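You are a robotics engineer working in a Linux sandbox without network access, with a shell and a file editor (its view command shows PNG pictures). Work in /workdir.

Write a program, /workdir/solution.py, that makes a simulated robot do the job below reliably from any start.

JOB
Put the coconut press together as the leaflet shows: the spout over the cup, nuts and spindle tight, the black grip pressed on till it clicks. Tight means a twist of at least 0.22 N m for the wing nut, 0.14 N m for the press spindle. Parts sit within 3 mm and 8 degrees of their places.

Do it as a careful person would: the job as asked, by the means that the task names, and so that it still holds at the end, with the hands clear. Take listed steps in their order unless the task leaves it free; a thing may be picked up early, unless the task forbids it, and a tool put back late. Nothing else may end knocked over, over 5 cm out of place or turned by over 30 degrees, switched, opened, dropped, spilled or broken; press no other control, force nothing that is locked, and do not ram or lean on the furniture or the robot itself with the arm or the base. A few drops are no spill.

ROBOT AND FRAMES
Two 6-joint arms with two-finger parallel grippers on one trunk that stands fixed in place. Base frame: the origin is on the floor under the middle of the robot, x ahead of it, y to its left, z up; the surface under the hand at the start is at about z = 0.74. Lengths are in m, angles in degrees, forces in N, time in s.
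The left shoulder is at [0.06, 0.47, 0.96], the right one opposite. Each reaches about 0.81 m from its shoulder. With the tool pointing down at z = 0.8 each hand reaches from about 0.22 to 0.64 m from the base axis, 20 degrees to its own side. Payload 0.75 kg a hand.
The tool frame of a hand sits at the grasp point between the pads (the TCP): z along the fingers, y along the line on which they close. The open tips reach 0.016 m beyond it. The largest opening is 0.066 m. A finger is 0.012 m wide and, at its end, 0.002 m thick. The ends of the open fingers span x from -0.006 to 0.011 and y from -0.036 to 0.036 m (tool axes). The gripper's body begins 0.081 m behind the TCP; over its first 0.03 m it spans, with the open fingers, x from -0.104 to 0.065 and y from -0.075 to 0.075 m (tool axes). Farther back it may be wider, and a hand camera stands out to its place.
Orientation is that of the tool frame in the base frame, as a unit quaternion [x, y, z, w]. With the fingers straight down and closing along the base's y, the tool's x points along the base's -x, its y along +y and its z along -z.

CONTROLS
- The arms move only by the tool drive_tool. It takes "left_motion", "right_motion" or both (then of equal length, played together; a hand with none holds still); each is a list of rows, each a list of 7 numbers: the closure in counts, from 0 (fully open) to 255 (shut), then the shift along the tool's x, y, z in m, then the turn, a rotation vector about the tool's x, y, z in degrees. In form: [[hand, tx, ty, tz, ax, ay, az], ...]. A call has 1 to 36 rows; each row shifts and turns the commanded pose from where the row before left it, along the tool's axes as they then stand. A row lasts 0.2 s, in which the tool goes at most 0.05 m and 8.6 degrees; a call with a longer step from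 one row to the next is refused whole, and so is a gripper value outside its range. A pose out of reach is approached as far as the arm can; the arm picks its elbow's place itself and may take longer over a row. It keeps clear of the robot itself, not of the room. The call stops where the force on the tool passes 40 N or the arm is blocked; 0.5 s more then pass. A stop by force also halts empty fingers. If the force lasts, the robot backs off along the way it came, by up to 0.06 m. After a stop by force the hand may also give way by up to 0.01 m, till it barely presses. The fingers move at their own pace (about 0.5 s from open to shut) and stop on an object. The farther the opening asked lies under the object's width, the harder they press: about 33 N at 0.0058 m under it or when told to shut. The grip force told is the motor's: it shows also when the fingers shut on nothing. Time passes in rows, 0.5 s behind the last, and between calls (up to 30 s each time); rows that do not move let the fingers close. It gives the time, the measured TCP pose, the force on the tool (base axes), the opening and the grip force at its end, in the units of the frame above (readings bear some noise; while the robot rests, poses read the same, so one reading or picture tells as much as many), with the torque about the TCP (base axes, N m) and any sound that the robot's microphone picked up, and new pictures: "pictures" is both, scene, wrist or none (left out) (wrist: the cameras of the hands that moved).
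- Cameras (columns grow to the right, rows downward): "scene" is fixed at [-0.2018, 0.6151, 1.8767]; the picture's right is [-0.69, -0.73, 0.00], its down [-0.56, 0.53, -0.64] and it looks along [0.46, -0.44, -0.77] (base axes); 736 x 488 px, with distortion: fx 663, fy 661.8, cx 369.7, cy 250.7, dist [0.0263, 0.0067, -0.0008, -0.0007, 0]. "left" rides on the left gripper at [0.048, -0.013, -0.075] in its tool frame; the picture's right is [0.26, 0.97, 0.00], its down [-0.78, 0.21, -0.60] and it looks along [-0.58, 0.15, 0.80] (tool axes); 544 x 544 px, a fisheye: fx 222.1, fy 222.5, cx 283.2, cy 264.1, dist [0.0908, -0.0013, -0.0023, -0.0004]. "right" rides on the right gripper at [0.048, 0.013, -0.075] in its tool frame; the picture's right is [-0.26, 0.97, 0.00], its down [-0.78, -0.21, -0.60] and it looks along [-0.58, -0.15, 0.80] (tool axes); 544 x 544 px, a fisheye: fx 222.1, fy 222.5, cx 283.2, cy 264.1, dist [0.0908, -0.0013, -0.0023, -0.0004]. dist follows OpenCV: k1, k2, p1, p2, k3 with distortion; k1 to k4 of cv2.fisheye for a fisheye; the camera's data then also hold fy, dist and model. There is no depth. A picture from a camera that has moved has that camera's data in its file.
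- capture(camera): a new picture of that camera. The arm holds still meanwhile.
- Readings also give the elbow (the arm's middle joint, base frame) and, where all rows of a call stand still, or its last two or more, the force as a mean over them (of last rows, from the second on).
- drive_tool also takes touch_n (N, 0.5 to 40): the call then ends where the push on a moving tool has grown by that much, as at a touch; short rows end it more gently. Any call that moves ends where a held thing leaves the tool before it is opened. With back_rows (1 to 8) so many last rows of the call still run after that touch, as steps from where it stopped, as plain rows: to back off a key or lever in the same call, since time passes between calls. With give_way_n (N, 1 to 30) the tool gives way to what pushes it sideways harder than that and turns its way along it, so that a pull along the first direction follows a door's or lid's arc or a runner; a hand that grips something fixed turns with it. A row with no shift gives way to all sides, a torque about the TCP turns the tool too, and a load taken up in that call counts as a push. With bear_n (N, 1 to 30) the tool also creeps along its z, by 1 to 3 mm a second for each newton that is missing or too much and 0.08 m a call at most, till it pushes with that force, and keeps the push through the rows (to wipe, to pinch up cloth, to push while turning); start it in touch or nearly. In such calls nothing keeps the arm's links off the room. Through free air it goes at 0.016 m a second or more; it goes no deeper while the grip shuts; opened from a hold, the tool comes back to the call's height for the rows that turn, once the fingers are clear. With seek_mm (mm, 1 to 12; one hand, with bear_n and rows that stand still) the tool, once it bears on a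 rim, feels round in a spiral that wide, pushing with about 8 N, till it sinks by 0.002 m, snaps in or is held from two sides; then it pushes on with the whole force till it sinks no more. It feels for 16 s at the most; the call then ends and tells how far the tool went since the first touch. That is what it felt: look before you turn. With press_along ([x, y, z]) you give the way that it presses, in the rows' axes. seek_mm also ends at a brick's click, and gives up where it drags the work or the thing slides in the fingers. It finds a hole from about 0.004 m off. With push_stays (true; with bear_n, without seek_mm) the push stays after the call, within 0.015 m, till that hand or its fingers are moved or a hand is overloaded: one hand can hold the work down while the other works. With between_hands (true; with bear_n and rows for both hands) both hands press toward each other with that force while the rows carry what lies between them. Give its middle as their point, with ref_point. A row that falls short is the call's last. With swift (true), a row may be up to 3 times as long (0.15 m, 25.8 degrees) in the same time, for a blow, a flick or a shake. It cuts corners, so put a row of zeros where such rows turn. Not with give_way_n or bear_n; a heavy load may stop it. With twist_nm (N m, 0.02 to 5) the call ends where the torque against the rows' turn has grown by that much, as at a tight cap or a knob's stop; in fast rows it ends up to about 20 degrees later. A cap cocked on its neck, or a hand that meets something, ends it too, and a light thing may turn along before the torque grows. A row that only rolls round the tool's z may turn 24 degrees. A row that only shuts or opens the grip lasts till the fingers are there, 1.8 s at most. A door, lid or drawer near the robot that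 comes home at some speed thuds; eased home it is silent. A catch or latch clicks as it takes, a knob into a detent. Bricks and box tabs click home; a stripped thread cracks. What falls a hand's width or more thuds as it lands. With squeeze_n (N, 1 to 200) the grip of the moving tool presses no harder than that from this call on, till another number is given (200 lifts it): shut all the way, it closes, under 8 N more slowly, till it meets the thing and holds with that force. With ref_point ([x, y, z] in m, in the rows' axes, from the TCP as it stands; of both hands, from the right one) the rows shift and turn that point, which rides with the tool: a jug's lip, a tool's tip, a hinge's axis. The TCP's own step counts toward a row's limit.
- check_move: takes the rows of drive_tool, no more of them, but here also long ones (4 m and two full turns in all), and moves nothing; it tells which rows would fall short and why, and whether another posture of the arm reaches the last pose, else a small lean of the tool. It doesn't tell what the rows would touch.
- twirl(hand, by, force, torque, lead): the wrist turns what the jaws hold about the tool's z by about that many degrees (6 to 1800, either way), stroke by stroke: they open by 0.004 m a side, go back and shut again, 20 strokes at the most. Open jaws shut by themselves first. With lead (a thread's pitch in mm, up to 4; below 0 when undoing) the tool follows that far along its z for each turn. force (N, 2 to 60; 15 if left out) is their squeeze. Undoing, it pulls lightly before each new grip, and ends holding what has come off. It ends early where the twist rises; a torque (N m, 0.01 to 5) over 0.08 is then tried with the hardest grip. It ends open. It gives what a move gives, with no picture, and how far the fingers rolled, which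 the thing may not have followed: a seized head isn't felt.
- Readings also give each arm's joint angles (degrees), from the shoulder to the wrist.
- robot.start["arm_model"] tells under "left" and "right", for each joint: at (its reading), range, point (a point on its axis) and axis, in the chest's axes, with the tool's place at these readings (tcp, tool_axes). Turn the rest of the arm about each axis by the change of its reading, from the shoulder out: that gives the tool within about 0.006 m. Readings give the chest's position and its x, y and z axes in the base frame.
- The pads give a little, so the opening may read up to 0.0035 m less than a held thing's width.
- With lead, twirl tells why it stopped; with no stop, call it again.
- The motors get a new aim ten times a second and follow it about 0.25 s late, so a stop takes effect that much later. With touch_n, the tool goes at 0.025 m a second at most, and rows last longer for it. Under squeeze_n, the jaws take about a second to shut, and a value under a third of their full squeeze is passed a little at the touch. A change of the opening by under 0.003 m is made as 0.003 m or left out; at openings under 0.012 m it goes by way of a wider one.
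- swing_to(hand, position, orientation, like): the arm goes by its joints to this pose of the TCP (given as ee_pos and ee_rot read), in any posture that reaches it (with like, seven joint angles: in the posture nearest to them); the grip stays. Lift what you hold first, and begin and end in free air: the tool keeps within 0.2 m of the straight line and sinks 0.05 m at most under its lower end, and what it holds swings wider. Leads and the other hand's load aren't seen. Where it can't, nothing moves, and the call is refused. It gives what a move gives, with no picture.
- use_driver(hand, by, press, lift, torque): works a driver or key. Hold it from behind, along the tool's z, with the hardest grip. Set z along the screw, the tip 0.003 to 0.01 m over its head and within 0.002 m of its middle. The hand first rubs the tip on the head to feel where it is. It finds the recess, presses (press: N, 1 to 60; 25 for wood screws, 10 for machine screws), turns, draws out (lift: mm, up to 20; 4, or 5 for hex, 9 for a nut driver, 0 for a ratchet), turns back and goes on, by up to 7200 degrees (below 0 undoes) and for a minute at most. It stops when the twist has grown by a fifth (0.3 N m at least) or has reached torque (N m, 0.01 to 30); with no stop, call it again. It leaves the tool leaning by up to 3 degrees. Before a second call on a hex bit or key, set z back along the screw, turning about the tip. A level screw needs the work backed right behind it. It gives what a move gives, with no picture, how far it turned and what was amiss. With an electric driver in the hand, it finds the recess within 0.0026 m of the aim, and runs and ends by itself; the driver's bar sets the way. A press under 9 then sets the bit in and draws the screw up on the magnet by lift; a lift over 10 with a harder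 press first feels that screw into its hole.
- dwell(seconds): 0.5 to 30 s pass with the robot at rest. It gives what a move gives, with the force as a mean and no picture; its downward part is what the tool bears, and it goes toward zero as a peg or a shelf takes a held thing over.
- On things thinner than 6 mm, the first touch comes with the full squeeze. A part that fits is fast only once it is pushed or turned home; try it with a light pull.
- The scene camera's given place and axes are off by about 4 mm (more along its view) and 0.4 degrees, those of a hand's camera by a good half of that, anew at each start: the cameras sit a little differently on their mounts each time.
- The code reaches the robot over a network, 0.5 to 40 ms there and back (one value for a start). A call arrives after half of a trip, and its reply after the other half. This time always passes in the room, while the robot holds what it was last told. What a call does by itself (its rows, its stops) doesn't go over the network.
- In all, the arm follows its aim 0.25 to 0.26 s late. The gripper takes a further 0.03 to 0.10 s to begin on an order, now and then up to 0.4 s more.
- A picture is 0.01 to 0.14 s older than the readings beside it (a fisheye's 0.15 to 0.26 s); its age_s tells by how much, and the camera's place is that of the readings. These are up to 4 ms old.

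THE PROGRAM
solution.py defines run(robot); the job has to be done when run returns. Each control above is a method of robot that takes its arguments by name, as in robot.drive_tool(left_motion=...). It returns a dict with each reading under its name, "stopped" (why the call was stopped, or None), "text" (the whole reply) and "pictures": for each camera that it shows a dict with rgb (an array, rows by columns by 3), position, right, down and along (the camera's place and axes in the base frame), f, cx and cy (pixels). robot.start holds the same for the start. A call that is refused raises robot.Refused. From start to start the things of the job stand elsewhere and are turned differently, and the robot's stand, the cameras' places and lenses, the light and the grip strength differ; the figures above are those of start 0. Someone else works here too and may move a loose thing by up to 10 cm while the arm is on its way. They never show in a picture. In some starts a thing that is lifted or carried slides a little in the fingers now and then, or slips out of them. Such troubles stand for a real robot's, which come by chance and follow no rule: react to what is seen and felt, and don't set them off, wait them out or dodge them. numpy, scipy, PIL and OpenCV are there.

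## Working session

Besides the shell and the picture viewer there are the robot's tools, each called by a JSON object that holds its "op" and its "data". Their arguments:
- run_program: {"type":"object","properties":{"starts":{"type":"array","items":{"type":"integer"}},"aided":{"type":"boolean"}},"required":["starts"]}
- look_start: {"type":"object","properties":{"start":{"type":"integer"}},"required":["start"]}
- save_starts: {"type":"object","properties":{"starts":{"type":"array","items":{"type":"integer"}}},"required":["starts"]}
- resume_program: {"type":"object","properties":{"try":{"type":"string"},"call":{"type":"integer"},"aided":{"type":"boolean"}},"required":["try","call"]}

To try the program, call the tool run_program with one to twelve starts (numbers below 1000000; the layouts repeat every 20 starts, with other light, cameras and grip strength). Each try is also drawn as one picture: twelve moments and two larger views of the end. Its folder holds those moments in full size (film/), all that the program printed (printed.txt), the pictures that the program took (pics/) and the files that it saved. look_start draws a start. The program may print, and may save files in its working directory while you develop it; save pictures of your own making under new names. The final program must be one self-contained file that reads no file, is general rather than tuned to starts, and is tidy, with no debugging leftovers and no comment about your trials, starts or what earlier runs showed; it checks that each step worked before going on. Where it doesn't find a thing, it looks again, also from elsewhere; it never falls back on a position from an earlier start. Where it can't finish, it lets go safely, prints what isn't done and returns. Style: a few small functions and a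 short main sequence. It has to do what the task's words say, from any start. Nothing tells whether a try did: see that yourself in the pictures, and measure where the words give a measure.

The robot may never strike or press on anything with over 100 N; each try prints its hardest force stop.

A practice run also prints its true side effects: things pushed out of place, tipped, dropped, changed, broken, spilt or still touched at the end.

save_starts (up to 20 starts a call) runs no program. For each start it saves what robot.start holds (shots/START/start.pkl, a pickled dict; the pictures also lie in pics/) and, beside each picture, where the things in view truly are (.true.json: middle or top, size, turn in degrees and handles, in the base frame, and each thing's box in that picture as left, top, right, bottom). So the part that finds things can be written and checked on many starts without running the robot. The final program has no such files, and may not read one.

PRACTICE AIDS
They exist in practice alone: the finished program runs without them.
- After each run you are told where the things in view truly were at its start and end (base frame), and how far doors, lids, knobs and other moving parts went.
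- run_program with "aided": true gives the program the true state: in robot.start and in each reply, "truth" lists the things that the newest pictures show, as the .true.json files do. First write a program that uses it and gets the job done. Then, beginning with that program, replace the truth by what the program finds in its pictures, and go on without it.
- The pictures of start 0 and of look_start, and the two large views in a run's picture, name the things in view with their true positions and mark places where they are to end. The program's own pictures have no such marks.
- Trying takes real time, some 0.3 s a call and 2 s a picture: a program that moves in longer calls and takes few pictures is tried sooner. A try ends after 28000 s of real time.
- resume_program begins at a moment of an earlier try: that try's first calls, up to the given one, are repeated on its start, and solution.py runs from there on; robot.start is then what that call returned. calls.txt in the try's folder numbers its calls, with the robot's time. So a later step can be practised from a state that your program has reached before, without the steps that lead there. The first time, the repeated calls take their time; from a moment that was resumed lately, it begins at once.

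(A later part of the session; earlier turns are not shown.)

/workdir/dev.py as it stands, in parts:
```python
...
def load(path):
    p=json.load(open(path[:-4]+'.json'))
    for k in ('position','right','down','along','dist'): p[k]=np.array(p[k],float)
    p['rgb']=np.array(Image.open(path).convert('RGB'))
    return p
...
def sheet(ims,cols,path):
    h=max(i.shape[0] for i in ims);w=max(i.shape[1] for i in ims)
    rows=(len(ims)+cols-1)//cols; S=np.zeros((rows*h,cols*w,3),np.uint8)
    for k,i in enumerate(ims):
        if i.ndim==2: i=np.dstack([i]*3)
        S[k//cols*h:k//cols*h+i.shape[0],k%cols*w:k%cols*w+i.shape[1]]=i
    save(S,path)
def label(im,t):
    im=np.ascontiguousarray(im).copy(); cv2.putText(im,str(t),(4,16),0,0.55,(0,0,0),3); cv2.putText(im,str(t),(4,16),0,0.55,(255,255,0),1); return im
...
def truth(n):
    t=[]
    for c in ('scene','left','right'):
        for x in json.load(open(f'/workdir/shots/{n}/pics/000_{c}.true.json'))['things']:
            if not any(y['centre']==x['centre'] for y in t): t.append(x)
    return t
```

```bash
cd /workdir && cat dev.py build.py p/zz_debug.py p/x1.py p/x2.py tmp/s2.py; ls shots | head -30; ls runs/006_start1 runs/006_start1/pics
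```

```text
import numpy as np, cv2, json, pickle
from PIL import Image
def load(path):
    p=json.load(open(path[:-4]+'.json'))
    for k in ('position','right','down','along','dist'): p[k]=np.array(p[k],float)
    p['rgb']=np.array(Image.open(path).convert('RGB'))
    return p
def axes(p):
    M=np.array([p['right'],p['down'],p['along']],float).T
    u,_,vt=np.linalg.svd(M); return u@vt
def proj_cam(p,Q):
    Q=np.asarray(Q,float); d=p['dist']
    if p['model']=='fisheye':
        r=np.hypot(Q[...,0],Q[...,1])+1e-12; th=np.arctan2(r,Q[...,2]); t2=th*th
        s=th*(1+t2*(d[0]+t2*(d[1]+t2*(d[2]+t2*d[3]))))/r
        x,y=Q[...,0]*s,Q[...,1]*s
    else:
        a,b=Q[...,0]/Q[...,2],Q[...,1]/Q[...,2]; r2=a*a+b*b
        k=1+r2*(d[0]+r2*(d[1]+r2*d[4]))
        x=a*k+2*d[2]*a*b+d[3]*(r2+2*a*a); y=b*k+d[2]*(r2+2*b*b)+2*d[3]*a*b
    return np.stack([p['f']*x+p['cx'],p['fy']*y+p['cy']],-1)
def proj(p,P): return proj_cam(p,(np.asarray(P,float)-p['position'])@axes(p))
def ray_cam(p,uv):
    uv=np.asarray(uv,float); x=(uv[...,0]-p['cx'])/p['f']; y=(uv[...,1]-p['cy'])/p['fy']; d=p['dist']
    if p['model']=='fisheye':
        rd=np.hypot(x,y)+1e-12; th=rd.copy()
        for _ in range(30):
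            t2=th*th; th=rd/(1+t2*(d[0]+t2*(d[1]+t2*(d[2]+t2*d[3]))))
        return np.stack([x/rd*np.sin(th),y/rd*np.sin(th),np.cos(th)],-1)
    a,b=x,y
    for _ in range(10):
        r2=a*a+b*b;k=1+r2*(d[0]+r2*(d[1]+r2*d[4]))
        a,b=(x-2*d[2]*a*b-d[3]*(r2+2*a*a))/k,(y-d[2]*(r2+2*b*b)-2*d[3]*a*b)/k
    v=np.stack([a,b,np.ones_like(a)],-1); return v/np.linalg.norm(v,axis=-1,keepdims=True)
def ray(p,uv): return ray_cam(p,uv)@axes(p).T
def hit(p,uv,z):
    d=ray(p,uv); return p['position']+d*((z-p['position'][2])/d[...,2])[...,None]
def virt(p,target,fov=40,n=800,up=(0,0,1)):
    a=np.asarray(target,float)-p['position']; a/=np.linalg.norm(a)
    r=np.cross(a,up); r/=np.linalg.norm(r); d=np.cross(a,r)
    t=np.tan(np.radians(fov/2))*np.linspace(-1,1,n); X,Y=np.meshgrid(t,t)
    uv=proj(p,p['position']+a+X[...,None]*r+Y[...,None]*d).astype(np.float32)
    return cv2.remap(p['rgb'],uv[...,0],uv[...,1],cv2.INTER_CUBIC)
def plane(p,o,ex,ey,w,h,s):
    X,Y=np.meshgrid(np.arange(w)*s,np.arange(h)*s)
    uv=proj(p,np.asarray(o)+X[...,None]*np.asarray(ex)+Y[...,None]*np.asarray(ey)).astype(np.float32)
    return cv2.remap(p['rgb'],uv[...,0],uv[...,1],cv2.INTER_CUBIC)
def save(im,path): Image.fromarray(np.ascontiguousarray(im)).save(path)
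def sheet(ims,cols,path):
    h=max(i.shape[0] for i in ims);w=max(i.shape[1] for i in ims)
    rows=(len(ims)+cols-1)//cols; S=np.zeros((rows*h,cols*w,3),np.uint8)
    for k,i in enumerate(ims):
        if i.ndim==2: i=np.dstack([i]*3)
        S[k//cols*h:k//cols*h+i.shape[0],k%cols*w:k%cols*w+i.shape[1]]=i
    save(S,path)
def label(im,t):
    im=np.ascontiguousarray(im).copy(); cv2.putText(im,str(t),(4,16),0,0.55,(0,0,0),3); cv2.putText(im,str(t),(4,16),0,0.55,(255,255,0),1); return im
import sys; sys.path.insert(0,'/workdir/p')
def overlay(view,items,box=None,scale=3,pad=12,others=()):
    """items: (shape,T_cam) ; draws visible edges"""
    import b_vision as vis
    pts=[]
    for sh,T in items:
        P,t,k,w,_=vis.visible_edges(view,sh,T,list(others)+[(s,U) for s,U in items if s is not sh]); pts.append(view.pixels(vis.apply(T,P)))
    allp=np.vstack(pts)
    if box is None:
        lo=np.maximum(allp.min(0)-pad,0).astype(int); hi=np.minimum(allp.max(0)+pad,543).astype(int); box=(*lo,*hi)
    x0,y0,x1,y1=box
    if scale>50: scale=scale/max(x1-x0,y1-y0)
    M=np.array([[scale,0,-x0*scale],[0,scale,-y0*scale]],float)
    im=cv2.warpAffine(view.pic['rgb'],M,(int((x1-x0)*scale),int((y1-y0)*scale)),flags=cv2.INTER_CUBIC)
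    for p,c in zip(pts,[(0,255,0),(255,0,255),(0,255,255),(255,255,0)]*5):
        for q in p: cv2.circle(im,tuple(((q-[x0,y0])*scale*16).round().astype(int)),16,c,-1,cv2.LINE_AA,4)
    return im
def zoom(rgb,box,scale,gamma=1.0,grid=20):
    x0,y0,x1,y1=box
    M=np.array([[scale,0,-x0*scale],[0,scale,-y0*scale]],float)
    im=cv2.warpAffine(rgb,M,(int((x1-x0)*scale),int((y1-y0)*scale)),flags=cv2.INTER_CUBIC)
    im=(255*(im/255.)**gamma).astype(np.uint8)
    if grid:
        for x in range(-(-x0//grid)*grid,x1,grid):
            cv2.putText(im,str(x),(int((x-x0)*scale)-10,10),0,0.35,(255,255,0),1)
            for y in range(-(-y0//grid)*grid,y1,grid): cv2.circle(im,(int((x-x0)*scale),int((y-y0)*scale)),1,(255,255,0),-1)
        for y in range(-(-y0//grid)*grid,y1,grid): cv2.putText(im,str(y),(0,int((y-y0)*scale)+4),0,0.35,(255,255,0),1)
    return im
def mount0(side):
    import b_vision as vis
    s=1 if side=='right' else -1
    M=np.array([[-0.2588*s,0.9659,0],[-0.7753,-0.2077*s,-0.5965],[-0.5762,-0.1544*s,0.8026]]).T
    u,_,vt=np.linalg.svd(M); return vis.pose([0.048,0.013*s,-0.075],u@vt)
def pairs(run):
    import glob
    L=pickle.load(open(f'/workdir/runs/{run}/log.pkl','rb'))
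    fs=sorted(glob.glob(f'/workdir/runs/{run}/pics/*.png'))[3:]; out={}
    for e in L:
        for c in e['pictures']:
            pos=e['pictures'][c]['position']
            for f in fs:
                if f.endswith(c+'.png') and np.allclose(json.load(open(f[:-4]+'.json'))['position'],pos,atol=1e-6): out[f.split('/')[-1][:-4]]=e; fs.remove(f); break
    return out
def bundle(make,q,free,obs,iters=6,verbose=True,priors=None):
    """obs: list of dict(view,T,cov,others,args). Adjusts shape parameters and poses."""
    import b_vision as vis
    q=dict(q)
    for it in range(iters):
        H=np.eye(len(free))/0.002**2;g=np.zeros(len(free));sc=[]
        for o in obs:
            args=o.get('args',()); sh=make(q,*args); v=o['view']; o.setdefault('G',o['T'])
            F=vis.Fit(v,sh,o['T'],o['cov'],o.get('others',()),reach=o.get('reach',4)); o['T']=T=F.T; o['fit']=F; sc.append(F.score)
            if F.count==0: continue
            P,tan,uv,n,match,off,hold=F.marks; eye=vis.inv(T)[:3,3]
            uv=v.pixels(vis.apply(T,P)); miss=off-np.sum((uv-F.marks[2])*n,1)[:,None]; r=np.take_along_axis(miss,np.abs(miss).argmin(1)[:,None],1)[:,0]; r[np.abs(r)>3]=0
            P0=sh.edges(eye)[0]; from scipy.spatial import cKDTree
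            idx=cKDTree(P0).query(P)[1]; Jq=[]
            for k in free:
                q2=dict(q);q2[k]+=1e-6;P1=make(q2,*args).edges(eye)[0]
                if len(P1)!=len(P0): q2[k]-=2e-6;P1=make(q2,*args).edges(eye)[0]; P1=2*P0-P1
                Jq.append(np.sum((v.pixels(vis.apply(T,P+(P1-P0)[idx]))-uv)*n,1)/1e-6)
            Jq=np.array(Jq).T
            Jp=np.stack([np.sum((v.pixels(vis.apply(vis.nudge(T,d),P))-uv)*n,1)/1e-6 for d in 1e-6*np.eye(6)],1)
            C=o['cov'] if np.ndim(o['cov'])==2 else np.diag(o['cov']**2)
            A=Jp.T@(hold[:,None]*Jp)+np.linalg.inv(C+1e-16*np.eye(6));B=Jp.T@(hold[:,None]*Jq);K=np.linalg.solve(A,B).T
            H+=Jq.T@(hold[:,None]*Jq)-K@B; g+=Jq.T@(hold*r)-K@(Jp.T@(hold*r))
        d=np.linalg.solve(H,g)*1.3
        for k,x in zip(free,d): q[k]+=x
    if verbose: print('score',np.round(np.mean(sc),3),{k:'%.2f~%.2f'%(q[k]*1e3,s*1e3) for k,s in zip(free,np.sqrt(np.diag(np.linalg.inv(H))))})
    return q
def cov_at(G,sig):
    import b_vision as vis
    A=np.stack([vis.between(G,vis.pose(d[:3],vis.turn(d[3:]))@G)/1e-6 for d in 1e-6*np.eye(6)],1); return A@np.diag(sig**2)@A.T
def bundle(make,q,free,obs,iters=6,verbose=True,qsig=0.003):
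    """obs: dicts(view,T,G(prior mean),cov,others,args,group). Shared poses within a group, anchored priors."""
    import b_vision as vis
    from scipy.spatial import cKDTree
    q=dict(q);q0=dict(q);nq=len(free)
    groups={}
    for i,o in enumerate(obs): groups.setdefault(o.get('group',('own',i)),[]).append(o); o.setdefault('G',o['T'])
    for it in range(iters):
        H=np.eye(nq)/qsig**2;g=np.array([q0[k]-q[k] for k in free])/qsig**2;sc=[];back=[]
        for os_ in groups.values():
            o=os_[0];T=o['T'];C=o['cov'] if np.ndim(o['cov'])==2 else np.diag(o['cov']**2)
            A=np.linalg.inv(C+1e-16*np.eye(6));a=A@vis.between(T,o['G']);B=np.zeros((6,nq))
            for o in os_:
                args=o.get('args',()); sh=make(q,*args); v=o['view']
                P,tan,kind,w=vis.visible_edges(v,sh,T,o.get('others',()))
                if len(P)<5: continue
                uv,n,ln=vis.edge_lines(v,T,P,tan); w=w*np.minimum(1,ln*sh.step/3)
                off,worth=vis.edge_candidates(v,uv,n,kind,6); width=max(0.7,3*0.7**it)
                pull=worth/(1+(off/(1.5*width))**2)**2; k=pull.argmax(1); r=off[np.arange(len(k)),k]; m=pull.max(1); r[m<1e-6]=0
                hold=m*w*min(1,60/w.sum())/0.25/max(1,width)**2; o['score']=np.sum(m*w)/w.sum(); sc.append(o['score']); o['res']=(P,r,m)
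                eye=vis.inv(T)[:3,3];P0=sh.edges(eye)[0];idx=cKDTree(P0).query(P)[1]; Jq=[]
                for k in free:
                    q2=dict(q);q2[k]+=1e-6;P1=make(q2,*args).edges(eye)[0]
                    if len(P1)!=len(P0):
                        q2[k]-=2e-6;P1=make(q2,*args).edges(eye)[0]; P1=2*P0-P1 if len(P1)==len(P0) else P0
                    Jq.append(np.sum((v.pixels(vis.apply(T,P+(P1-P0)[idx]))-uv)*n,1)/1e-6)
                Jq=np.array(Jq).T.reshape(len(P),nq)
                Jp=np.stack([np.sum((v.pixels(vis.apply(vis.nudge(T,d),P))-uv)*n,1)/1e-6 for d in 1e-6*np.eye(6)],1)
                A+=Jp.T@(hold[:,None]*Jp);B+=Jp.T@(hold[:,None]*Jq);a+=Jp.T@(hold*r);H+=Jq.T@(hold[:,None]*Jq);g+=Jq.T@(hold*r)
            K=np.linalg.solve(A,B).T;H-=K@B;g-=K@a;back.append((os_,A,B,a))
        d=np.linalg.solve(H,g)
        for k,x in zip(free,d): q[k]+=float(x)
        for os_,A,B,a in back:
            T=vis.nudge(os_[0]['T'],np.linalg.solve(A,a-B@d))
            for o in os_: o['T']=T
    if verbose: print('score',np.round(np.mean(sc),3),' '.join('%s=%.2f~%.2f'%(k,q[k]*1e3,s*1e3) for k,s in zip(free,np.sqrt(np.diag(np.linalg.inv(H))))))
    return q
def mount_of(run,side,start=None):
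    import vis,models
    v=vis.View(load(f'/workdir/runs/{run}/pics/000_{side}.png')); G=vis.inv(mount0(side))
    return vis.inv(vis.Fit(v,models.finger_outline(0.0659),G,cov_at(G,vis.spread(2.5,0.2))).T)

def replay(run):
    """start reply, log with pictures loaded lazily"""
    import glob
    L=pickle.load(open(f'/workdir/runs/{run}/log.pkl','rb'))
    fs=sorted(glob.glob(f'/workdir/runs/{run}/pics/*.png'))[3:]
    for e in L:
        for c in e['reply'].get('pictures',{}): e['file']=fs.pop(0); assert e['file'].endswith(c+'.png'); e['side']=c
    return L
def with_rgb(e):
    r=dict(e['reply']);r['pictures']={e['side']:dict(r['pictures'][e['side']],rgb=np.array(Image.open(e['file']).convert('RGB')))};return r
def truth(n):
    t=[]
    for c in ('scene','left','right'):
        for x in json.load(open(f'/workdir/shots/{n}/pics/000_{c}.true.json'))['things']:
            if not any(y['centre']==x['centre'] for y in t): t.append(x)
    return t
"""python3 build.py main.py [debug]  ->  solution.py"""
import sys,re,glob
files=sorted(glob.glob('/workdir/p/[a-y]_*.py'))
main=[a for a in sys.argv[1:] if a.endswith('.py')]
if main: files=[f for f in files if not f.endswith('_main.py')]+main
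s=''.join(re.sub(r'^from [a-z]_\w+ import \*\n','',open(f).read(),flags=re.M) for f in files).rstrip()+'\n'
if 'debug' in sys.argv: s+='\n\n'+open('/workdir/p/zz_debug.py').read()
open('/workdir/solution.py','w').write(s); print(len(s.splitlines()),'lines')
import pickle as _pickle, time as _time, traceback as _tb
np.set_printoptions(suppress=True, precision=2, linewidth=200)
LOG = []


class Spy:
    def __init__(self, robot):
        self._r, self.start, self.Refused, self.n = robot, robot.start, robot.Refused, 0

    def __getattr__(self, name):
        def call(**kw):
            r = getattr(self._r, name)(**kw)
            self.n += 1
            LOG.append(dict(n=self.n, tool=name, kw=kw, reply={k: ({c: {a: b for a, b in p.items() if a != "rgb"} for c, p in v.items()} if k == "pictures" else v) for k, v in r.items()}))
            if r.get("stopped") or name not in ("drive_tool", "capture"):
                print("   #%d %s: %s" % (self.n, name, r.get("stopped")))
            return r
        return call


_plain_run = run


def run(robot):
    global SPY
    SPY, t = Spy(robot), _time.process_time()
    try:
        _plain_run(SPY)
    except Exception:
        _tb.print_exc(file=__import__("sys").stdout)
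    finally:
        print("calls", SPY.n, "cpu %.0f" % (_time.process_time() - t))
        _pickle.dump(LOG, open("log.pkl", "wb"))
def show(tag,B,F,A):
    T=F.pose();print(tag,'frame',T[:2,3]*1e3,round(yaw_of(T)/DEG,2),'sd',np.sqrt(np.diag(B.P))[F.own][[0,1,5]]/[MM,MM,DEG],'err',B.x[A.joint_slots]/DEG,'local',B.x[A.local_slots]/spread(1,1))
def view(A,F,things,T,first=False):
    A.move(T);L=Look(A,things)
    if first:
        found=L.search(F,TABLE,[(0.28,0.62),(-0.25,0.15)],np.radians(np.arange(0,360,6)),0.004,standing(12,5),8)
        f,p=max(found,key=lambda x:x[0].score);F.put(None,p,standing(30,10))
    f=L.fit(F);print('  score %.2f n %d'%(f.score,f.count),'innov',f.lesson[2]/spread(1,1),'sd',np.sqrt(np.diag(f.lesson[1]))/spread(1,1))
    L.sees(F,0.45);show(A.side,A.belief,F,A)
def state(A,goal,tag):
    r=A.reply;print(tag,'miss',(A.pose()[:3,3]-goal[:3,3])*1e3,between(goal,A.pose())[3:]/DEG,'F',r.get(A.side+'_mean force'),r[A.side+'_wrist_torque'],'gap',A.gap,r[A.side+'_finger_force'],'aim-q',(A.aim-A.q)/DEG,r['stopped'])
def run(robot):
    B=Belief();L,R=Arm(robot,'left',B),Arm(robot,'right',B);F=Thing(B,'frame',frame_shape());things=[F]
    for A in (L,R):
        A.move(pointing([*A.pose()[:2,3]*[0.9,1],1.02]))
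        print(Look(A,[]).sees(A,0.4,finger_outline(A.gap)),B.x[A.camera.own]/spread(1,1))
    print(R.reply['text'])
    L.move(pointing([0.36,0.32,1.03]))
    view(R,F,things,pointing([0.42,-0.15,1.03],20*DEG),True)
    view(R,F,things,pointing([0.42,-0.10,0.99],100*DEG))
    view(R,F,things,pointing([0.33,-0.08,0.99],-40*DEG))
    view(R,F,things,pointing([0.45,-0.25,0.92],70*DEG,20*DEG))
    R.move(pointing([0.40,-0.32,1.03]))
    view(L,F,things,pointing([0.40,0.13,1.03],-20*DEG))
    view(L,F,things,pointing([0.40,0.08,0.99],-100*DEG))
    view(L,F,things,pointing([0.33,0.05,0.99],30*DEG))
    view(L,F,things,pointing([0.45,0.18,0.92],-70*DEG,20*DEG))
    L.move(pointing([0.35,0.10,1.05],-90*DEG,65*DEG))
    for yaw,lean in ((0,0),(90,0),(-90,0),(45,0),(90,60)):
        R.move(pointing([0.35,-0.10,1.0],yaw*DEG,lean*DEG));Look(L,[]);print('gripper pic',SPY.n)
        LOG[-1]['rel']=inv(L.camera.pose())@R.pose()
    L.move(pointing([0.36,0.32,1.03]))
    rng=np.random.default_rng(0)
    for k in range(14):
        g=pointing([0.33+rng.uniform(-.05,.05),-0.05+rng.uniform(-.04,.0),0.975],rng.uniform(0,100)*DEG)
        R.move(raised(g,0.03));state(R,raised(g,0.03),'far ');R.move(g,0.015);state(R,g,'down')
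        for j in range(3):
            n=SPY.n;ok=R.settle(g,0.0005,0.0015);state(R,g,' settle %d %s'%(SPY.n-n,ok))
            g=pose([*rng.normal(size=2)*0.0015,0])@g
    P=F.pose();c=apply(P,[0,0.03,0.056]);yaw=wrapped(yaw_of(P)+45*DEG-46*DEG,np.pi/2)+46*DEG
    g=pointing(c,yaw);view(R,F,things,raised(g,0.19));view(R,F,things,raised(g,0.06))
    P=F.pose();g=pointing(apply(P,[0,0.03,0.056]),yaw)
    R.settle(raised(g,0.035));R.move(g,0.012);R.settle(g,0.002,0.003);state(R,g,'at pedestal');Look(R,things).sees(F)
    R.shut();state(R,g,'shut');print(R.reply['text'])
    for h in (0.01,0.02,0.03):
        R.glide(raised(g,h),0.006);state(R,raised(g,h),'lift');f=Look(R,things).fit(F);print('  score %.2f'%f.score,f.lesson[2]/spread(1,1))
    R.glide(g,0.006);state(R,g,'down');R.glide(g,0.006);state(R,g,'down')
    hold=inv(P)@g
    for share in np.linspace(0,1,5)[1:]:
        goal=flat(*(P[:2,3]*(1-share)+np.array([0.345,-0.01])*share),TABLE,yaw_of(P)+share*wrapped(148*DEG-yaw_of(P)))@hold
        R.glide(goal,0.008);state(R,goal,'drag')
    R.glide(goal,0.008);state(R,goal,'drag')
    R.open_to(OPEN);state(R,goal,'open');F.put(None,flat(*(goal@inv(hold))[:3,3],148*DEG),standing(10,6))
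    print(Look(R,things).sees(F));show('after',B,F,R)
    R.move(raised(R.pose(),0.19),0.02)
    view(R,F,things,pointing([0.35,-0.15,1.03],20*DEG))
def run(robot):
    B=Belief();L,R=Arm(robot,'left',B),Arm(robot,'right',B);F=Thing(B,'frame',frame_shape());things=[F]
    for A in (L,R):
        p=A.pose()[:3,3];d=p[:2]-A.shoulder[:2];d*=min(1,0.5/norm(d))
        A.move(pointing([*(A.shoulder[:2]+d),1.03]))
    L.move(pointing([0.42,0.30,1.03]))
    for A,s in ((R,-1),(L,1)):
        for x,y,z,yaw in ((0.41,0.14,1.03,-15),(0.38,0.10,1.0,-110),(0.46,0.31,1.03,0),(0.42,0.31,0.92,0),(0.53,0.31,0.92,0)):
            A.move(pointing([x,s*y-0.02,z],s*yaw*DEG));K=Look(A,things)
            if y==0.14: print(K.sees(A,0.4,finger_outline(A.gap)),B.x[A.camera.own]/spread(1,1))
            if F.rest is None:
                found=K.search(F,TABLE,[(0.28,0.62),(-0.25,0.15)],np.radians(np.arange(0,360,6)),0.004,standing(12,5),8)
                print(np.array([f.score for f,p in found]))
                f,p=max(found,key=lambda x:x[0].score);F.put(None,p,standing(30,10))
            f=K.fit(F);print(A.side,'score %.2f n %d'%(f.score,f.count),'innov',f.lesson[2]/spread(1,1),'sd',np.sqrt(np.diag(f.lesson[1]))/spread(1,1))
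            K.sees(F,0.4)
            LOG[-1]['state']=(B.x.copy(),B.P.copy(),F.rest)
        A.move(pointing([0.42,s*0.33,1.0]))
    T=F.pose();print('frame',T[:2,3]*1e3,round(yaw_of(T)/DEG,2),[B.x[A.joint_slots]/DEG for A in (L,R)])
from dev import *
from d_world import *
import time
np.set_printoptions(suppress=True,precision=2,linewidth=220)
class Fake:
    def __init__(s,n): s.start=pickle.load(open(f'shots/{n}/start.pkl','rb'))
    def drive_tool(s,**k): return s.next
K=dict(right={'post spacer':(spacer_shape(),.743,0),'cross bar':(bar_shape(),.743,180),'thick washer':(washer_shape(),.755,0),'wing nut':(nut_shape(),.743,180),'press spindle':(spindle_shape(),.746,0),'star grip':(star_shape(),.743,60)},
 left={'milk cup':(vessel(.0246,.0223,.042,.003,.002),.743,0),'milk strainer':(strainer_shape(),.743,0),'drip pan':(pan_shape(),.743,360),'press basket':(vessel(.036,.0336,.07,.048,.003),.743,0),'plunger':(plunger_shape(),.743,0)})
for n in map(int,sys.argv[1:]):
    R=Fake(n);tr=truth(n);B=Belief();AA={s:Arm(R,s,B) for s in('left','right')};F=Thing(B,'frame',frame_shape());done=set();print('START',n)
    for i,e in enumerate([e for e in replay(f'006_start{n}') if 'file' in e]):
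        A=AA[e['side']];R.next=with_rgb(e);B.fade(A.local_slots,0.5,LOCAL_ERROR);L=Look(A,[F])
        if i%5==0: L.find_fingers()
        if A not in done:
            fits=L.search(F,TABLE,[(0.28,0.62),(-0.25,0.15)],np.radians(np.arange(0,360,6)),0.004,8)
            print(' ',A.side,' '.join('%.2f/%.2f@%d'%(f.score,f.shown,yaw_of(f.place)/DEG) for f in fits))
            if fits[0].merit()>0.5:
                if F.rest is None: F.put(None,fits[0].place,standing(50,20))
                L.adopt(F,fits[0]);done.add(A)
            else: continue
        else: L.sees(F)
        print('  ',A.side,'%.2f/%.2f'%(L.fit.score,L.fit.shown),F.pose()[:2,3]*1e3,round(yaw_of(F.pose())/DEG,1))
        if i%5 in (2,):
            s=1 if A.side=='left' else -1
            c=likely_places(L.view,A.camera.pose(),tray_shape(ANY),TABLE,[(0.33,0.55),sorted((s*0.12,s*0.5))],np.radians(np.arange(-120,-60,2)),0.004)
            print('    tray',[(round(a,2),(p[:2,3]*1e3).round(),round(yaw_of(p)/DEG)) for a,p in c[:2]],[(x['centre'][:2],x['yaw']) for x in tr if 'tray' in x['name'] and x['centre'][1]*s>0]);tray=c[0][1][:2,3]
        if i%5 in (2,3,4):
          for name,(sh,foot,per) in K[A.side].items():
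            T=Thing(B,name,sh)
            yaws=np.radians(np.arange(0,per,3 if name in('cross bar',) else 10)) if per else [0.]
            fits=L.search(T,foot,[(tray[0]-.16,tray[0]+.16),(tray[1]-.13,tray[1]+.13)],yaws,0.0015,5)
            true=[x['centre'][:2] for x in tr if x['name']==name]
            print('     ',name[-8:].ljust(8),len(true),' '.join('%s%.2f/%.1f'%('*' if any(norm(f.place[:2,3]-c)<0.02 for c in true) else ' ',f.merit(),f.shown) for f in fits),round(yaw_of(fits[0].place)/DEG) if per else '')
0
1
10
11
12
13
14
15
16
17
18
19
2
3
4
5
6
7
8
9
runs/006_start1:
calls.txt
film
film.png
log.pkl
pics
printed.txt
solution.py

runs/006_start1/pics:
000_left.json
000_left.png
000_right.json
000_right.png
000_scene.json
000_scene.png
006_right.json
006_right.png
009_right.json
009_right.png
012_right.json
012_right.png
014_right.json
014_right.png
017_right.json
017_right.png
021_left.json
021_left.png
024_left.json
024_left.png
027_left.json
027_left.png
029_left.json
029_left.png
032_left.json
032_left.png
```

View /workdir/start0/pics/000_scene.png

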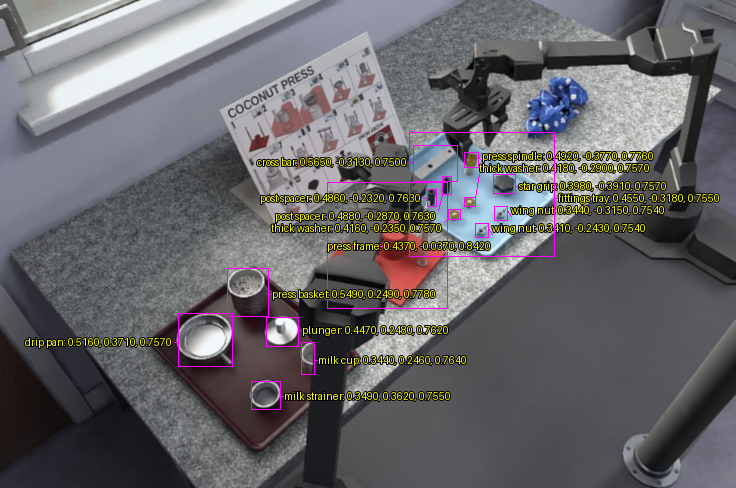

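```bash
cd /workdir && python3 - <<'E'
from dev import *
for n in range(20):
    t=truth(n)
    print(n,' | '.join('%s %d,%d%s'%(x['name'].split()[-1][:6] if 'tray' not in x['name'] else 'TRAY',x['centre'][0]*1e3,x['centre'][1]*1e3,('@%d'%x['yaw']) if x['name'].split()[-1] in('frame','tray','pan','bar','nut') else '') for x in sorted(t,key=lambda x:x['name'])))
print(truth(0)[:3])
E
cat runs/005_start0/printed.txt | tail -30 | cut -c1-260
```

```text
0 bar 565,-313@-87 | pan 516,371@-87 | TRAY 455,-318@-87 | cup 344,246 | strain 349,362 | plunge 447,248 | spacer 486,-232 | spacer 488,-287 | basket 549,249 | frame 437,-37@-169 | spindl 492,-377 | grip 398,-391 | washer 416,-235 | washer 418,-290 | nut 341,-243@-87 | nut 344,-315@-87
1 bar 520,-380@-90 | pan 496,299@-91 | TRAY 410,-380@-90 | cup 316,187 | strain 329,301 | plunge 419,181 | spacer 445,-295 | spacer 445,-350 | basket 521,175 | frame 381,-81@153 | spindl 445,-440 | grip 350,-450 | washer 375,-295 | washer 375,-350 | nut 300,-300@-90 | nut 300,-372@-90
2 bar 565,-356@-89 | pan 528,321@-89 | TRAY 455,-358@-89 | cup 352,203 | strain 361,318 | plunge 455,201 | spacer 489,-272 | spacer 490,-327 | basket 557,198 | frame 495,-80@-21 | spindl 492,-417 | grip 397,-429 | washer 419,-273 | washer 420,-328 | nut 344,-280@-89 | nut 345,-352@-89
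3 bar 577,-262@-89 | pan 531,362@-95 | TRAY 467,-264@-89 | cup 343,263 | strain 364,376 | plunge 446,250 | spacer 501,-178 | spacer 502,-233 | basket 547,236 | frame 460,16@-172 | spindl 503,-323 | grip 408,-335 | washer 431,-179 | washer 432,-234 | nut 356,-186@-89 | nut 357,-257@-89
4 bar 584,-270@-89 | pan 520,384@-94 | TRAY 474,-273@-89 | cup 335,280 | strain 353,394 | plunge 437,270 | spacer 507,-187 | spacer 508,-242 | basket 539,258 | frame 506,-3@-165 | spindl 510,-332 | grip 415,-344 | washer 437,-188 | washer 438,-243 | nut 362,-195@-89 | nut 364,-267@-89
5 TRAY 425,186@-90 | bar 575,-440@-84 | pan 497,237@-90 | cup 319,122 | strain 330,237 | plunge 422,118 | spacer 492,-362 | spacer 497,-417 | basket 524,113 | frame 512,-136@60 | spindl 506,-507 | grip 412,-526 | washer 422,-369 | washer 427,-424 | nut 348,-382@-84 | nut 355,-453@-84
6 TRAY 455,224@-84 | bar 564,-368@-89 | pan 521,284@-84 | cup 357,148 | strain 355,264 | plunge 460,157 | spacer 487,-285 | spacer 489,-340 | basket 562,164 | frame 441,-81@140 | spindl 490,-430 | grip 396,-442 | washer 417,-286 | washer 419,-341 | nut 343,-293@-89 | nut 344,-365@-89
7 TRAY 427,264@-94 | bar 572,-377@-85 | pan 503,312@-94 | cup 319,206 | strain 336,320 | plunge 421,196 | spacer 489,-299 | spacer 494,-354 | basket 523,186 | frame 459,-91@-6 | spindl 502,-444 | grip 408,-462 | washer 420,-305 | washer 424,-360 | nut 345,-317@-85 | nut 352,-388@-85
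8 bar 578,-388@-91 | pan 519,249@-82 | TRAY 468,-387@-91 | cup 359,110 | strain 354,225 | plunge 461,121 | spacer 504,-302 | spacer 503,-357 | basket 563,130 | frame 475,-111@-17 | spindl 502,-447 | grip 407,-456 | washer 434,-301 | washer 433,-356 | nut 359,-305@-91 | nut 358,-377@-91
9 bar 576,-252@-85 | pan 509,351@-93 | TRAY 467,-261@-85 | cup 326,244 | strain 342,358 | plunge 429,235 | spacer 494,-174 | spacer 499,-228 | basket 530,225 | frame 527,25@-103 | spindl 507,-318 | grip 413,-336 | washer 425,-180 | washer 429,-234 | nut 350,-191@-85 | nut 357,-263@-85
10 bar 570,-306@-89 | pan 536,403@-101 | TRAY 460,-307@-89 | cup 340,322 | strain 371,433 | plunge 440,299 | spacer 494,-221 | spacer 495,-276 | basket 540,276 | frame 452,31@159 | spindl 495,-366 | grip 401,-377 | washer 424,-222 | washer 425,-277 | nut 349,-228@-90 | nut 350,-300@-89
11 bar 575,-374@-91 | pan 506,321@-86 | TRAY 465,-372@-91 | cup 337,193 | strain 340,309 | plunge 440,197 | spacer 501,-287 | spacer 500,-342 | basket 542,199 | frame 493,-69@110 | spindl 499,-432 | grip 404,-441 | washer 431,-286 | washer 430,-341 | nut 356,-290@-91 | nut 355,-362@-91
12 bar 577,-397@-90 | pan 507,303@-85 | TRAY 467,-398@-90 | cup 340,172 | strain 340,288 | plunge 443,178 | spacer 502,-312 | spacer 502,-367 | basket 545,182 | frame 436,-92@14 | spindl 503,-457 | grip 408,-468 | washer 432,-313 | washer 432,-368 | nut 357,-318@-90 | nut 357,-390@-90
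13 bar 568,-399@-88 | pan 510,323@-83 | TRAY 458,-404@-88 | cup 349,184 | strain 345,299 | plunge 452,194 | spacer 490,-317 | spacer 492,-372 | basket 554,203 | frame 499,-81@62 | spindl 496,-462 | grip 401,-476 | washer 420,-320 | washer 422,-375 | nut 345,-328@-88 | nut 348,-400@-88
14 bar 576,-298@-92 | pan 499,330@-92 | TRAY 467,-295@-92 | cup 318,220 | strain 332,334 | plunge 421,213 | spacer 504,-211 | spacer 502,-266 | basket 523,205 | frame 463,-8@163 | spindl 500,-356 | grip 404,-363 | washer 434,-209 | washer 432,-264 | nut 359,-212@-92 | nut 357,-284@-92
15 TRAY 453,261@-94 | bar 566,-385@-94 | pan 528,308@-94 | cup 344,203 | strain 361,317 | plunge 447,193 | spacer 497,-295 | spacer 493,-350 | basket 548,183 | frame 489,-90@21 | spindl 487,-440 | grip 392,-444 | washer 427,-291 | washer 423,-346 | nut 352,-291@-94 | nut 347,-363@-94
16 bar 570,-280@-90 | pan 493,396@-88 | TRAY 460,-280@-90 | cup 320,274 | strain 326,389 | plunge 423,274 | spacer 495,-195 | spacer 495,-250 | basket 525,273 | frame 426,15@48 | spindl 495,-340 | grip 400,-350 | washer 425,-195 | washer 425,-250 | nut 350,-200@-90 | nut 350,-272@-90
17 bar 566,-303@-96 | pan 503,375@-89 | TRAY 457,-292@-96 | cup 328,253 | strain 336,369 | plunge 431,253 | spacer 500,-210 | spacer 495,-265 | basket 533,251 | frame 500,28@-169 | spindl 486,-355 | grip 390,-355 | washer 431,-203 | washer 425,-258 | nut 355,-201@-96 | nut 348,-273@-96
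18 bar 513,-365@-90 | pan 476,355@-90 | TRAY 403,-364@-90 | cup 298,239 | strain 308,354 | plunge 401,236 | spacer 438,-280 | spacer 438,-335 | basket 503,231 | frame 372,-32@54 | spindl 437,-425 | grip 342,-434 | washer 368,-279 | washer 368,-334 | nut 293,-283@-91 | nut 293,-355@-90
19 bar 578,-368@-91 | pan 513,269@-93 | TRAY 468,-366@-91 | cup 330,160 | strain 346,275 | plunge 433,152 | spacer 505,-282 | spacer 503,-337 | basket 535,144 | frame 498,-72@-28 | spindl 502,-427 | grip 407,-435 | washer 435,-280 | washer 433,-335 | nut 359,-284@-91 | nut 358,-356@-91
[{'name': 'press frame', 'centre': [0.437, -0.037, 0.842], 'size': [0.2, 0.18, 0.204], 'yaw': -169.0, 'tilt': 0, 'foot_top_z': [0.74, 0.944], 'box': [327, 182, 447, 308]}, {'name': 'milk cup', 'centre': [0.344, 0.246, 0.764], 'size': [0.049, 0.049, 0.042], 'yaw': -87.0, 'tilt': 0, 'foot_top_z': [0.743, 0.785], 'box': [301, 342, 314, 374]}, {'name': 'milk strainer', 'centre': [0.349, 0.362, 0.755], 'size': [0.054, 0.054, 0.024], 'yaw': -87.0, 'tilt': 0, 'foot_top_z': [0.743, 0.767], 'box': [251, 381, 280, 409]}]
right_ee_rot: [-0.473, 0.881, 0.005, 0.024]
right_ft_force: [-3.7, -3.0, 2.7]
right_mean force: [-2.02, -2.02, 2.42]
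right_wrist_torque: [0.55, 0.27, 0.0]
right_finger_gap: 0.0591
right_finger_force: 33.6
right_joint angles: [47.4, 50.5, 0.0, 59.9, -0.3, 66.9, -9.0]
right_elbow: [0.2422, -0.2718, 1.105]
right joints allow a turn about the tool's z of: [180.0, -160.0]
chest position: [0.0002, 0.0001, 0.96]
chest axes: [[1.0, 0.0, 0.0], [0.0, 1.0, 0.0], [0.0, 0.0, 1.0]]
lift miss [ 0.23  0.3  -7.54] [-0.06 -0.27  0.09] F None [0.2, -0.32, -0.09] gap 0.0591 32.8 aim-q [-0.04 -1.56 -0.6  -0.32  1.25 -0.2 ] None
  score 0.61 [ 0.75  0.76  0.43 -0.05 -0.08 -0.09]
lift miss [ -5.61  -7.32 -16.66] [0.08 2.5  0.76] F None [0.04, -0.34, -0.1] gap 0.0591 33.0 aim-q [ 0.21 -2.88 -1.46  0.06  0.84 -0.96] None
  score 0.03 [ 0.14  0.   -0.18  0.04 -0.03 -0.01]
lift miss [ -4.89  -9.32 -21.41] [-0.08  3.21 -0.38] F None [-0.21, -0.24, 0.02] gap 0.0591 33.0 aim-q [ 0.13 -4.93 -1.88  0.5   0.25 -0.41] None
  score 0.05 [ 0.21 -0.   -0.13 -0.01  0.02  0.01]
down miss [ 0.26 -1.01  4.99] [-0.14  0.12 -0.42] F None [-0.11, -0.19, 0.02] gap 0.0591 32.8 aim-q [ 0.42 -3.02 -1.04  0.38 -0.56  0.35] None
down miss [1.89 0.24 4.29] [ 0.02 -0.43 -0.67] F None [0.2, 0.29, 0.22] gap 0.0591 33.2 aim-q [ 0.57 -2.64 -0.91 -0.04 -0.63  1.18] None
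drag miss [ 22.38 -10.29   3.75] [ 0.96 -1.3  -3.51] F None [0.15, 0.11, 1.0] gap 0.0594 33.1 aim-q [ 2.69 -4.44  0.43  1.05 -0.4   6.37] None
drag miss [ 12.95 -11.18   3.94] [ 0.13 -0.87  7.62] F None [0.01, -0.08, -0.01] gap 0.0597 32.9 aim-q [ 4.41 -3.45 -0.68  1.51  0.26  0.26] None
drag miss [ 7.23 -2.81  4.52] [ 0.   -1.02  2.04] F None [-0.08, -0.05, -0.15] gap 0.0597 33.5 aim-q [ 5.03 -3.8  -0.36  2.12  0.07 -1.03] None
drag miss [-1.58  2.99  5.04] [-0.53 -0.69 -0.84] F None [-0.1, -0.11, -0.04] gap 0.0597 32.6 aim-q [ 4.66 -3.71 -0.4   2.25  0.02 -0.23] None
drag miss [-18.34  11.2    5.25] [-0.82  0.17 -1.33] F None [0.19, -0.01, -0.11] gap 0.0597 33.1 aim-q [ 2.52 -2.17 -1.03  1.48  0.32 -0.67] None
open miss [-22.17  13.88   8.33] [-1.09  0.38 -2.26] F [3.23, -3.34, -7.44] [0.06, -0.08, 0.06] gap 0.0659 0.3 aim-q [ 2.13 -1.93 -0.83  1.1  -0.08  0.04] None
True
after frame [324.17   2.45] 154.81 sd [2.66 2.38 0.42] err [-1.35 -0.25  0.43  0.79  2.32  0.75  0.26 -0.28  0.42] local [-0.06 -0.12  0.76  0.05 -0.11 -0.03]
  score 0.61 n 342 innov [ 3.15  0.12  0.95 -0.36 -0.1  -0.  ] sd [1.77 1.78 1.22 0.26 0.25 0.29]
right frame [322.85   2.8 ] 154.48 sd [2.61 2.26 0.37] err [-1.19  0.11  0.33  0.69  2.32  1.09  0.08 -0.4   0.49] local [-0.56 -0.37  0.31  0.28  0.04  0.15]
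calls 225 cpu 7
```

```bash
cd /workdir && python3 - <<'E'
from dev import *
import glob
print(sorted(glob.glob('runs/002_start0/pics/*.png')))
print(sorted(glob.glob('runs/003_start0/pics/*.png')))
E
```

```text
['runs/002_start0/pics/000_left.png', 'runs/002_start0/pics/000_right.png', 'runs/002_start0/pics/000_scene.png', 'runs/002_start0/pics/002_left.png', 'runs/002_start0/pics/003_right.png', 'runs/002_start0/pics/005_left.png', 'runs/002_start0/pics/006_left.png', 'runs/002_start0/pics/007_left.png', 'runs/002_start0/pics/009_left.png', 'runs/002_start0/pics/010_left.png', 'runs/002_start0/pics/011_left.png', 'runs/002_start0/pics/013_left.png', 'runs/002_start0/pics/014_left.png', 'runs/002_start0/pics/018_left.png', 'runs/002_start0/pics/020_right.png', 'runs/002_start0/pics/022_right.png', 'runs/002_start0/pics/023_right.png', 'runs/002_start0/pics/024_right.png', 'runs/002_start0/pics/026_right.png', 'runs/002_start0/pics/027_right.png', 'runs/002_start0/pics/028_right.png', 'runs/002_start0/pics/029_right.png', 'runs/002_start0/pics/031_right.png', 'runs/002_start0/pics/033_right.png', 'runs/002_start0/pics/035_right.png', 'runs/002_start0/pics/036_right.png', 'runs/002_start0/pics/037_right.png', 'runs/002_start0/pics/040_right.png', 'runs/002_start0/pics/041_right.png', 'runs/002_start0/pics/042_right.png', 'runs/002_start0/pics/043_right.png', 'runs/002_start0/pics/045_right.png']
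['runs/003_start0/pics/000_left.png', 'runs/003_start0/pics/000_right.png', 'runs/003_start0/pics/000_scene.png', 'runs/003_start0/pics/134_right.png', 'runs/003_start0/pics/135_right.png', 'runs/003_start0/pics/136_right.png', 'runs/003_start0/pics/137_right.png', 'runs/003_start0/pics/139_right.png', 'runs/003_start0/pics/140_right.png', 'runs/003_start0/pics/141_right.png', 'runs/003_start0/pics/142_right.png', 'runs/003_start0/pics/144_right.png', 'runs/003_start0/pics/145_right.png', 'runs/003_start0/pics/146_right.png', 'runs/003_start0/pics/147_right.png', 'runs/003_start0/pics/149_right.png', 'runs/003_start0/pics/150_right.png', 'runs/003_start0/pics/151_right.png', 'runs/003_start0/pics/152_right.png', 'runs/003_start0/pics/154_right.png', 'runs/003_start0/pics/155_right.png', 'runs/003_start0/pics/156_right.png', 'runs/003_start0/pics/157_right.png', 'runs/003_start0/pics/158_right.png', 'runs/003_start0/pics/160_right.png', 'runs/003_start0/pics/161_right.png', 'runs/003_start0/pics/164_right.png', 'runs/003_start0/pics/166_right.png', 'runs/003_start0/pics/167_right.png', 'runs/003_start0/pics/168_right.png', 'runs/003_start0/pics/169_right.png', 'runs/003_start0/pics/170_right.png', 'runs/003_start0/pics/173_left.png', 'runs/003_start0/pics/174_left.png', 'runs/003_start0/pics/175_left.png', 'runs/003_start0/pics/176_left.png', 'runs/003_start0/pics/179_left.png', 'runs/003_start0/pics/182_left.png', 'runs/003_start0/pics/183_left.png', 'runs/003_start0/pics/184_left.png']
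```

```bash
cd /workdir && python3 - <<'E'
from dev import *
ims=[label(load(f'runs/002_start0/pics/{n}.png')['rgb'],n) for n in ('005_left','010_left','023_right','028_right')]+[label(load(f'runs/003_start0/pics/{n}.png')['rgb'],n) for n in ('134_right','150_right')]
sheet(ims,3,'tmp/a.png')
E
ls pics tmp/o0 tmp/o1 2>/dev/null | head
```

```text
tmp/o0
tmp/o1

pics:
```

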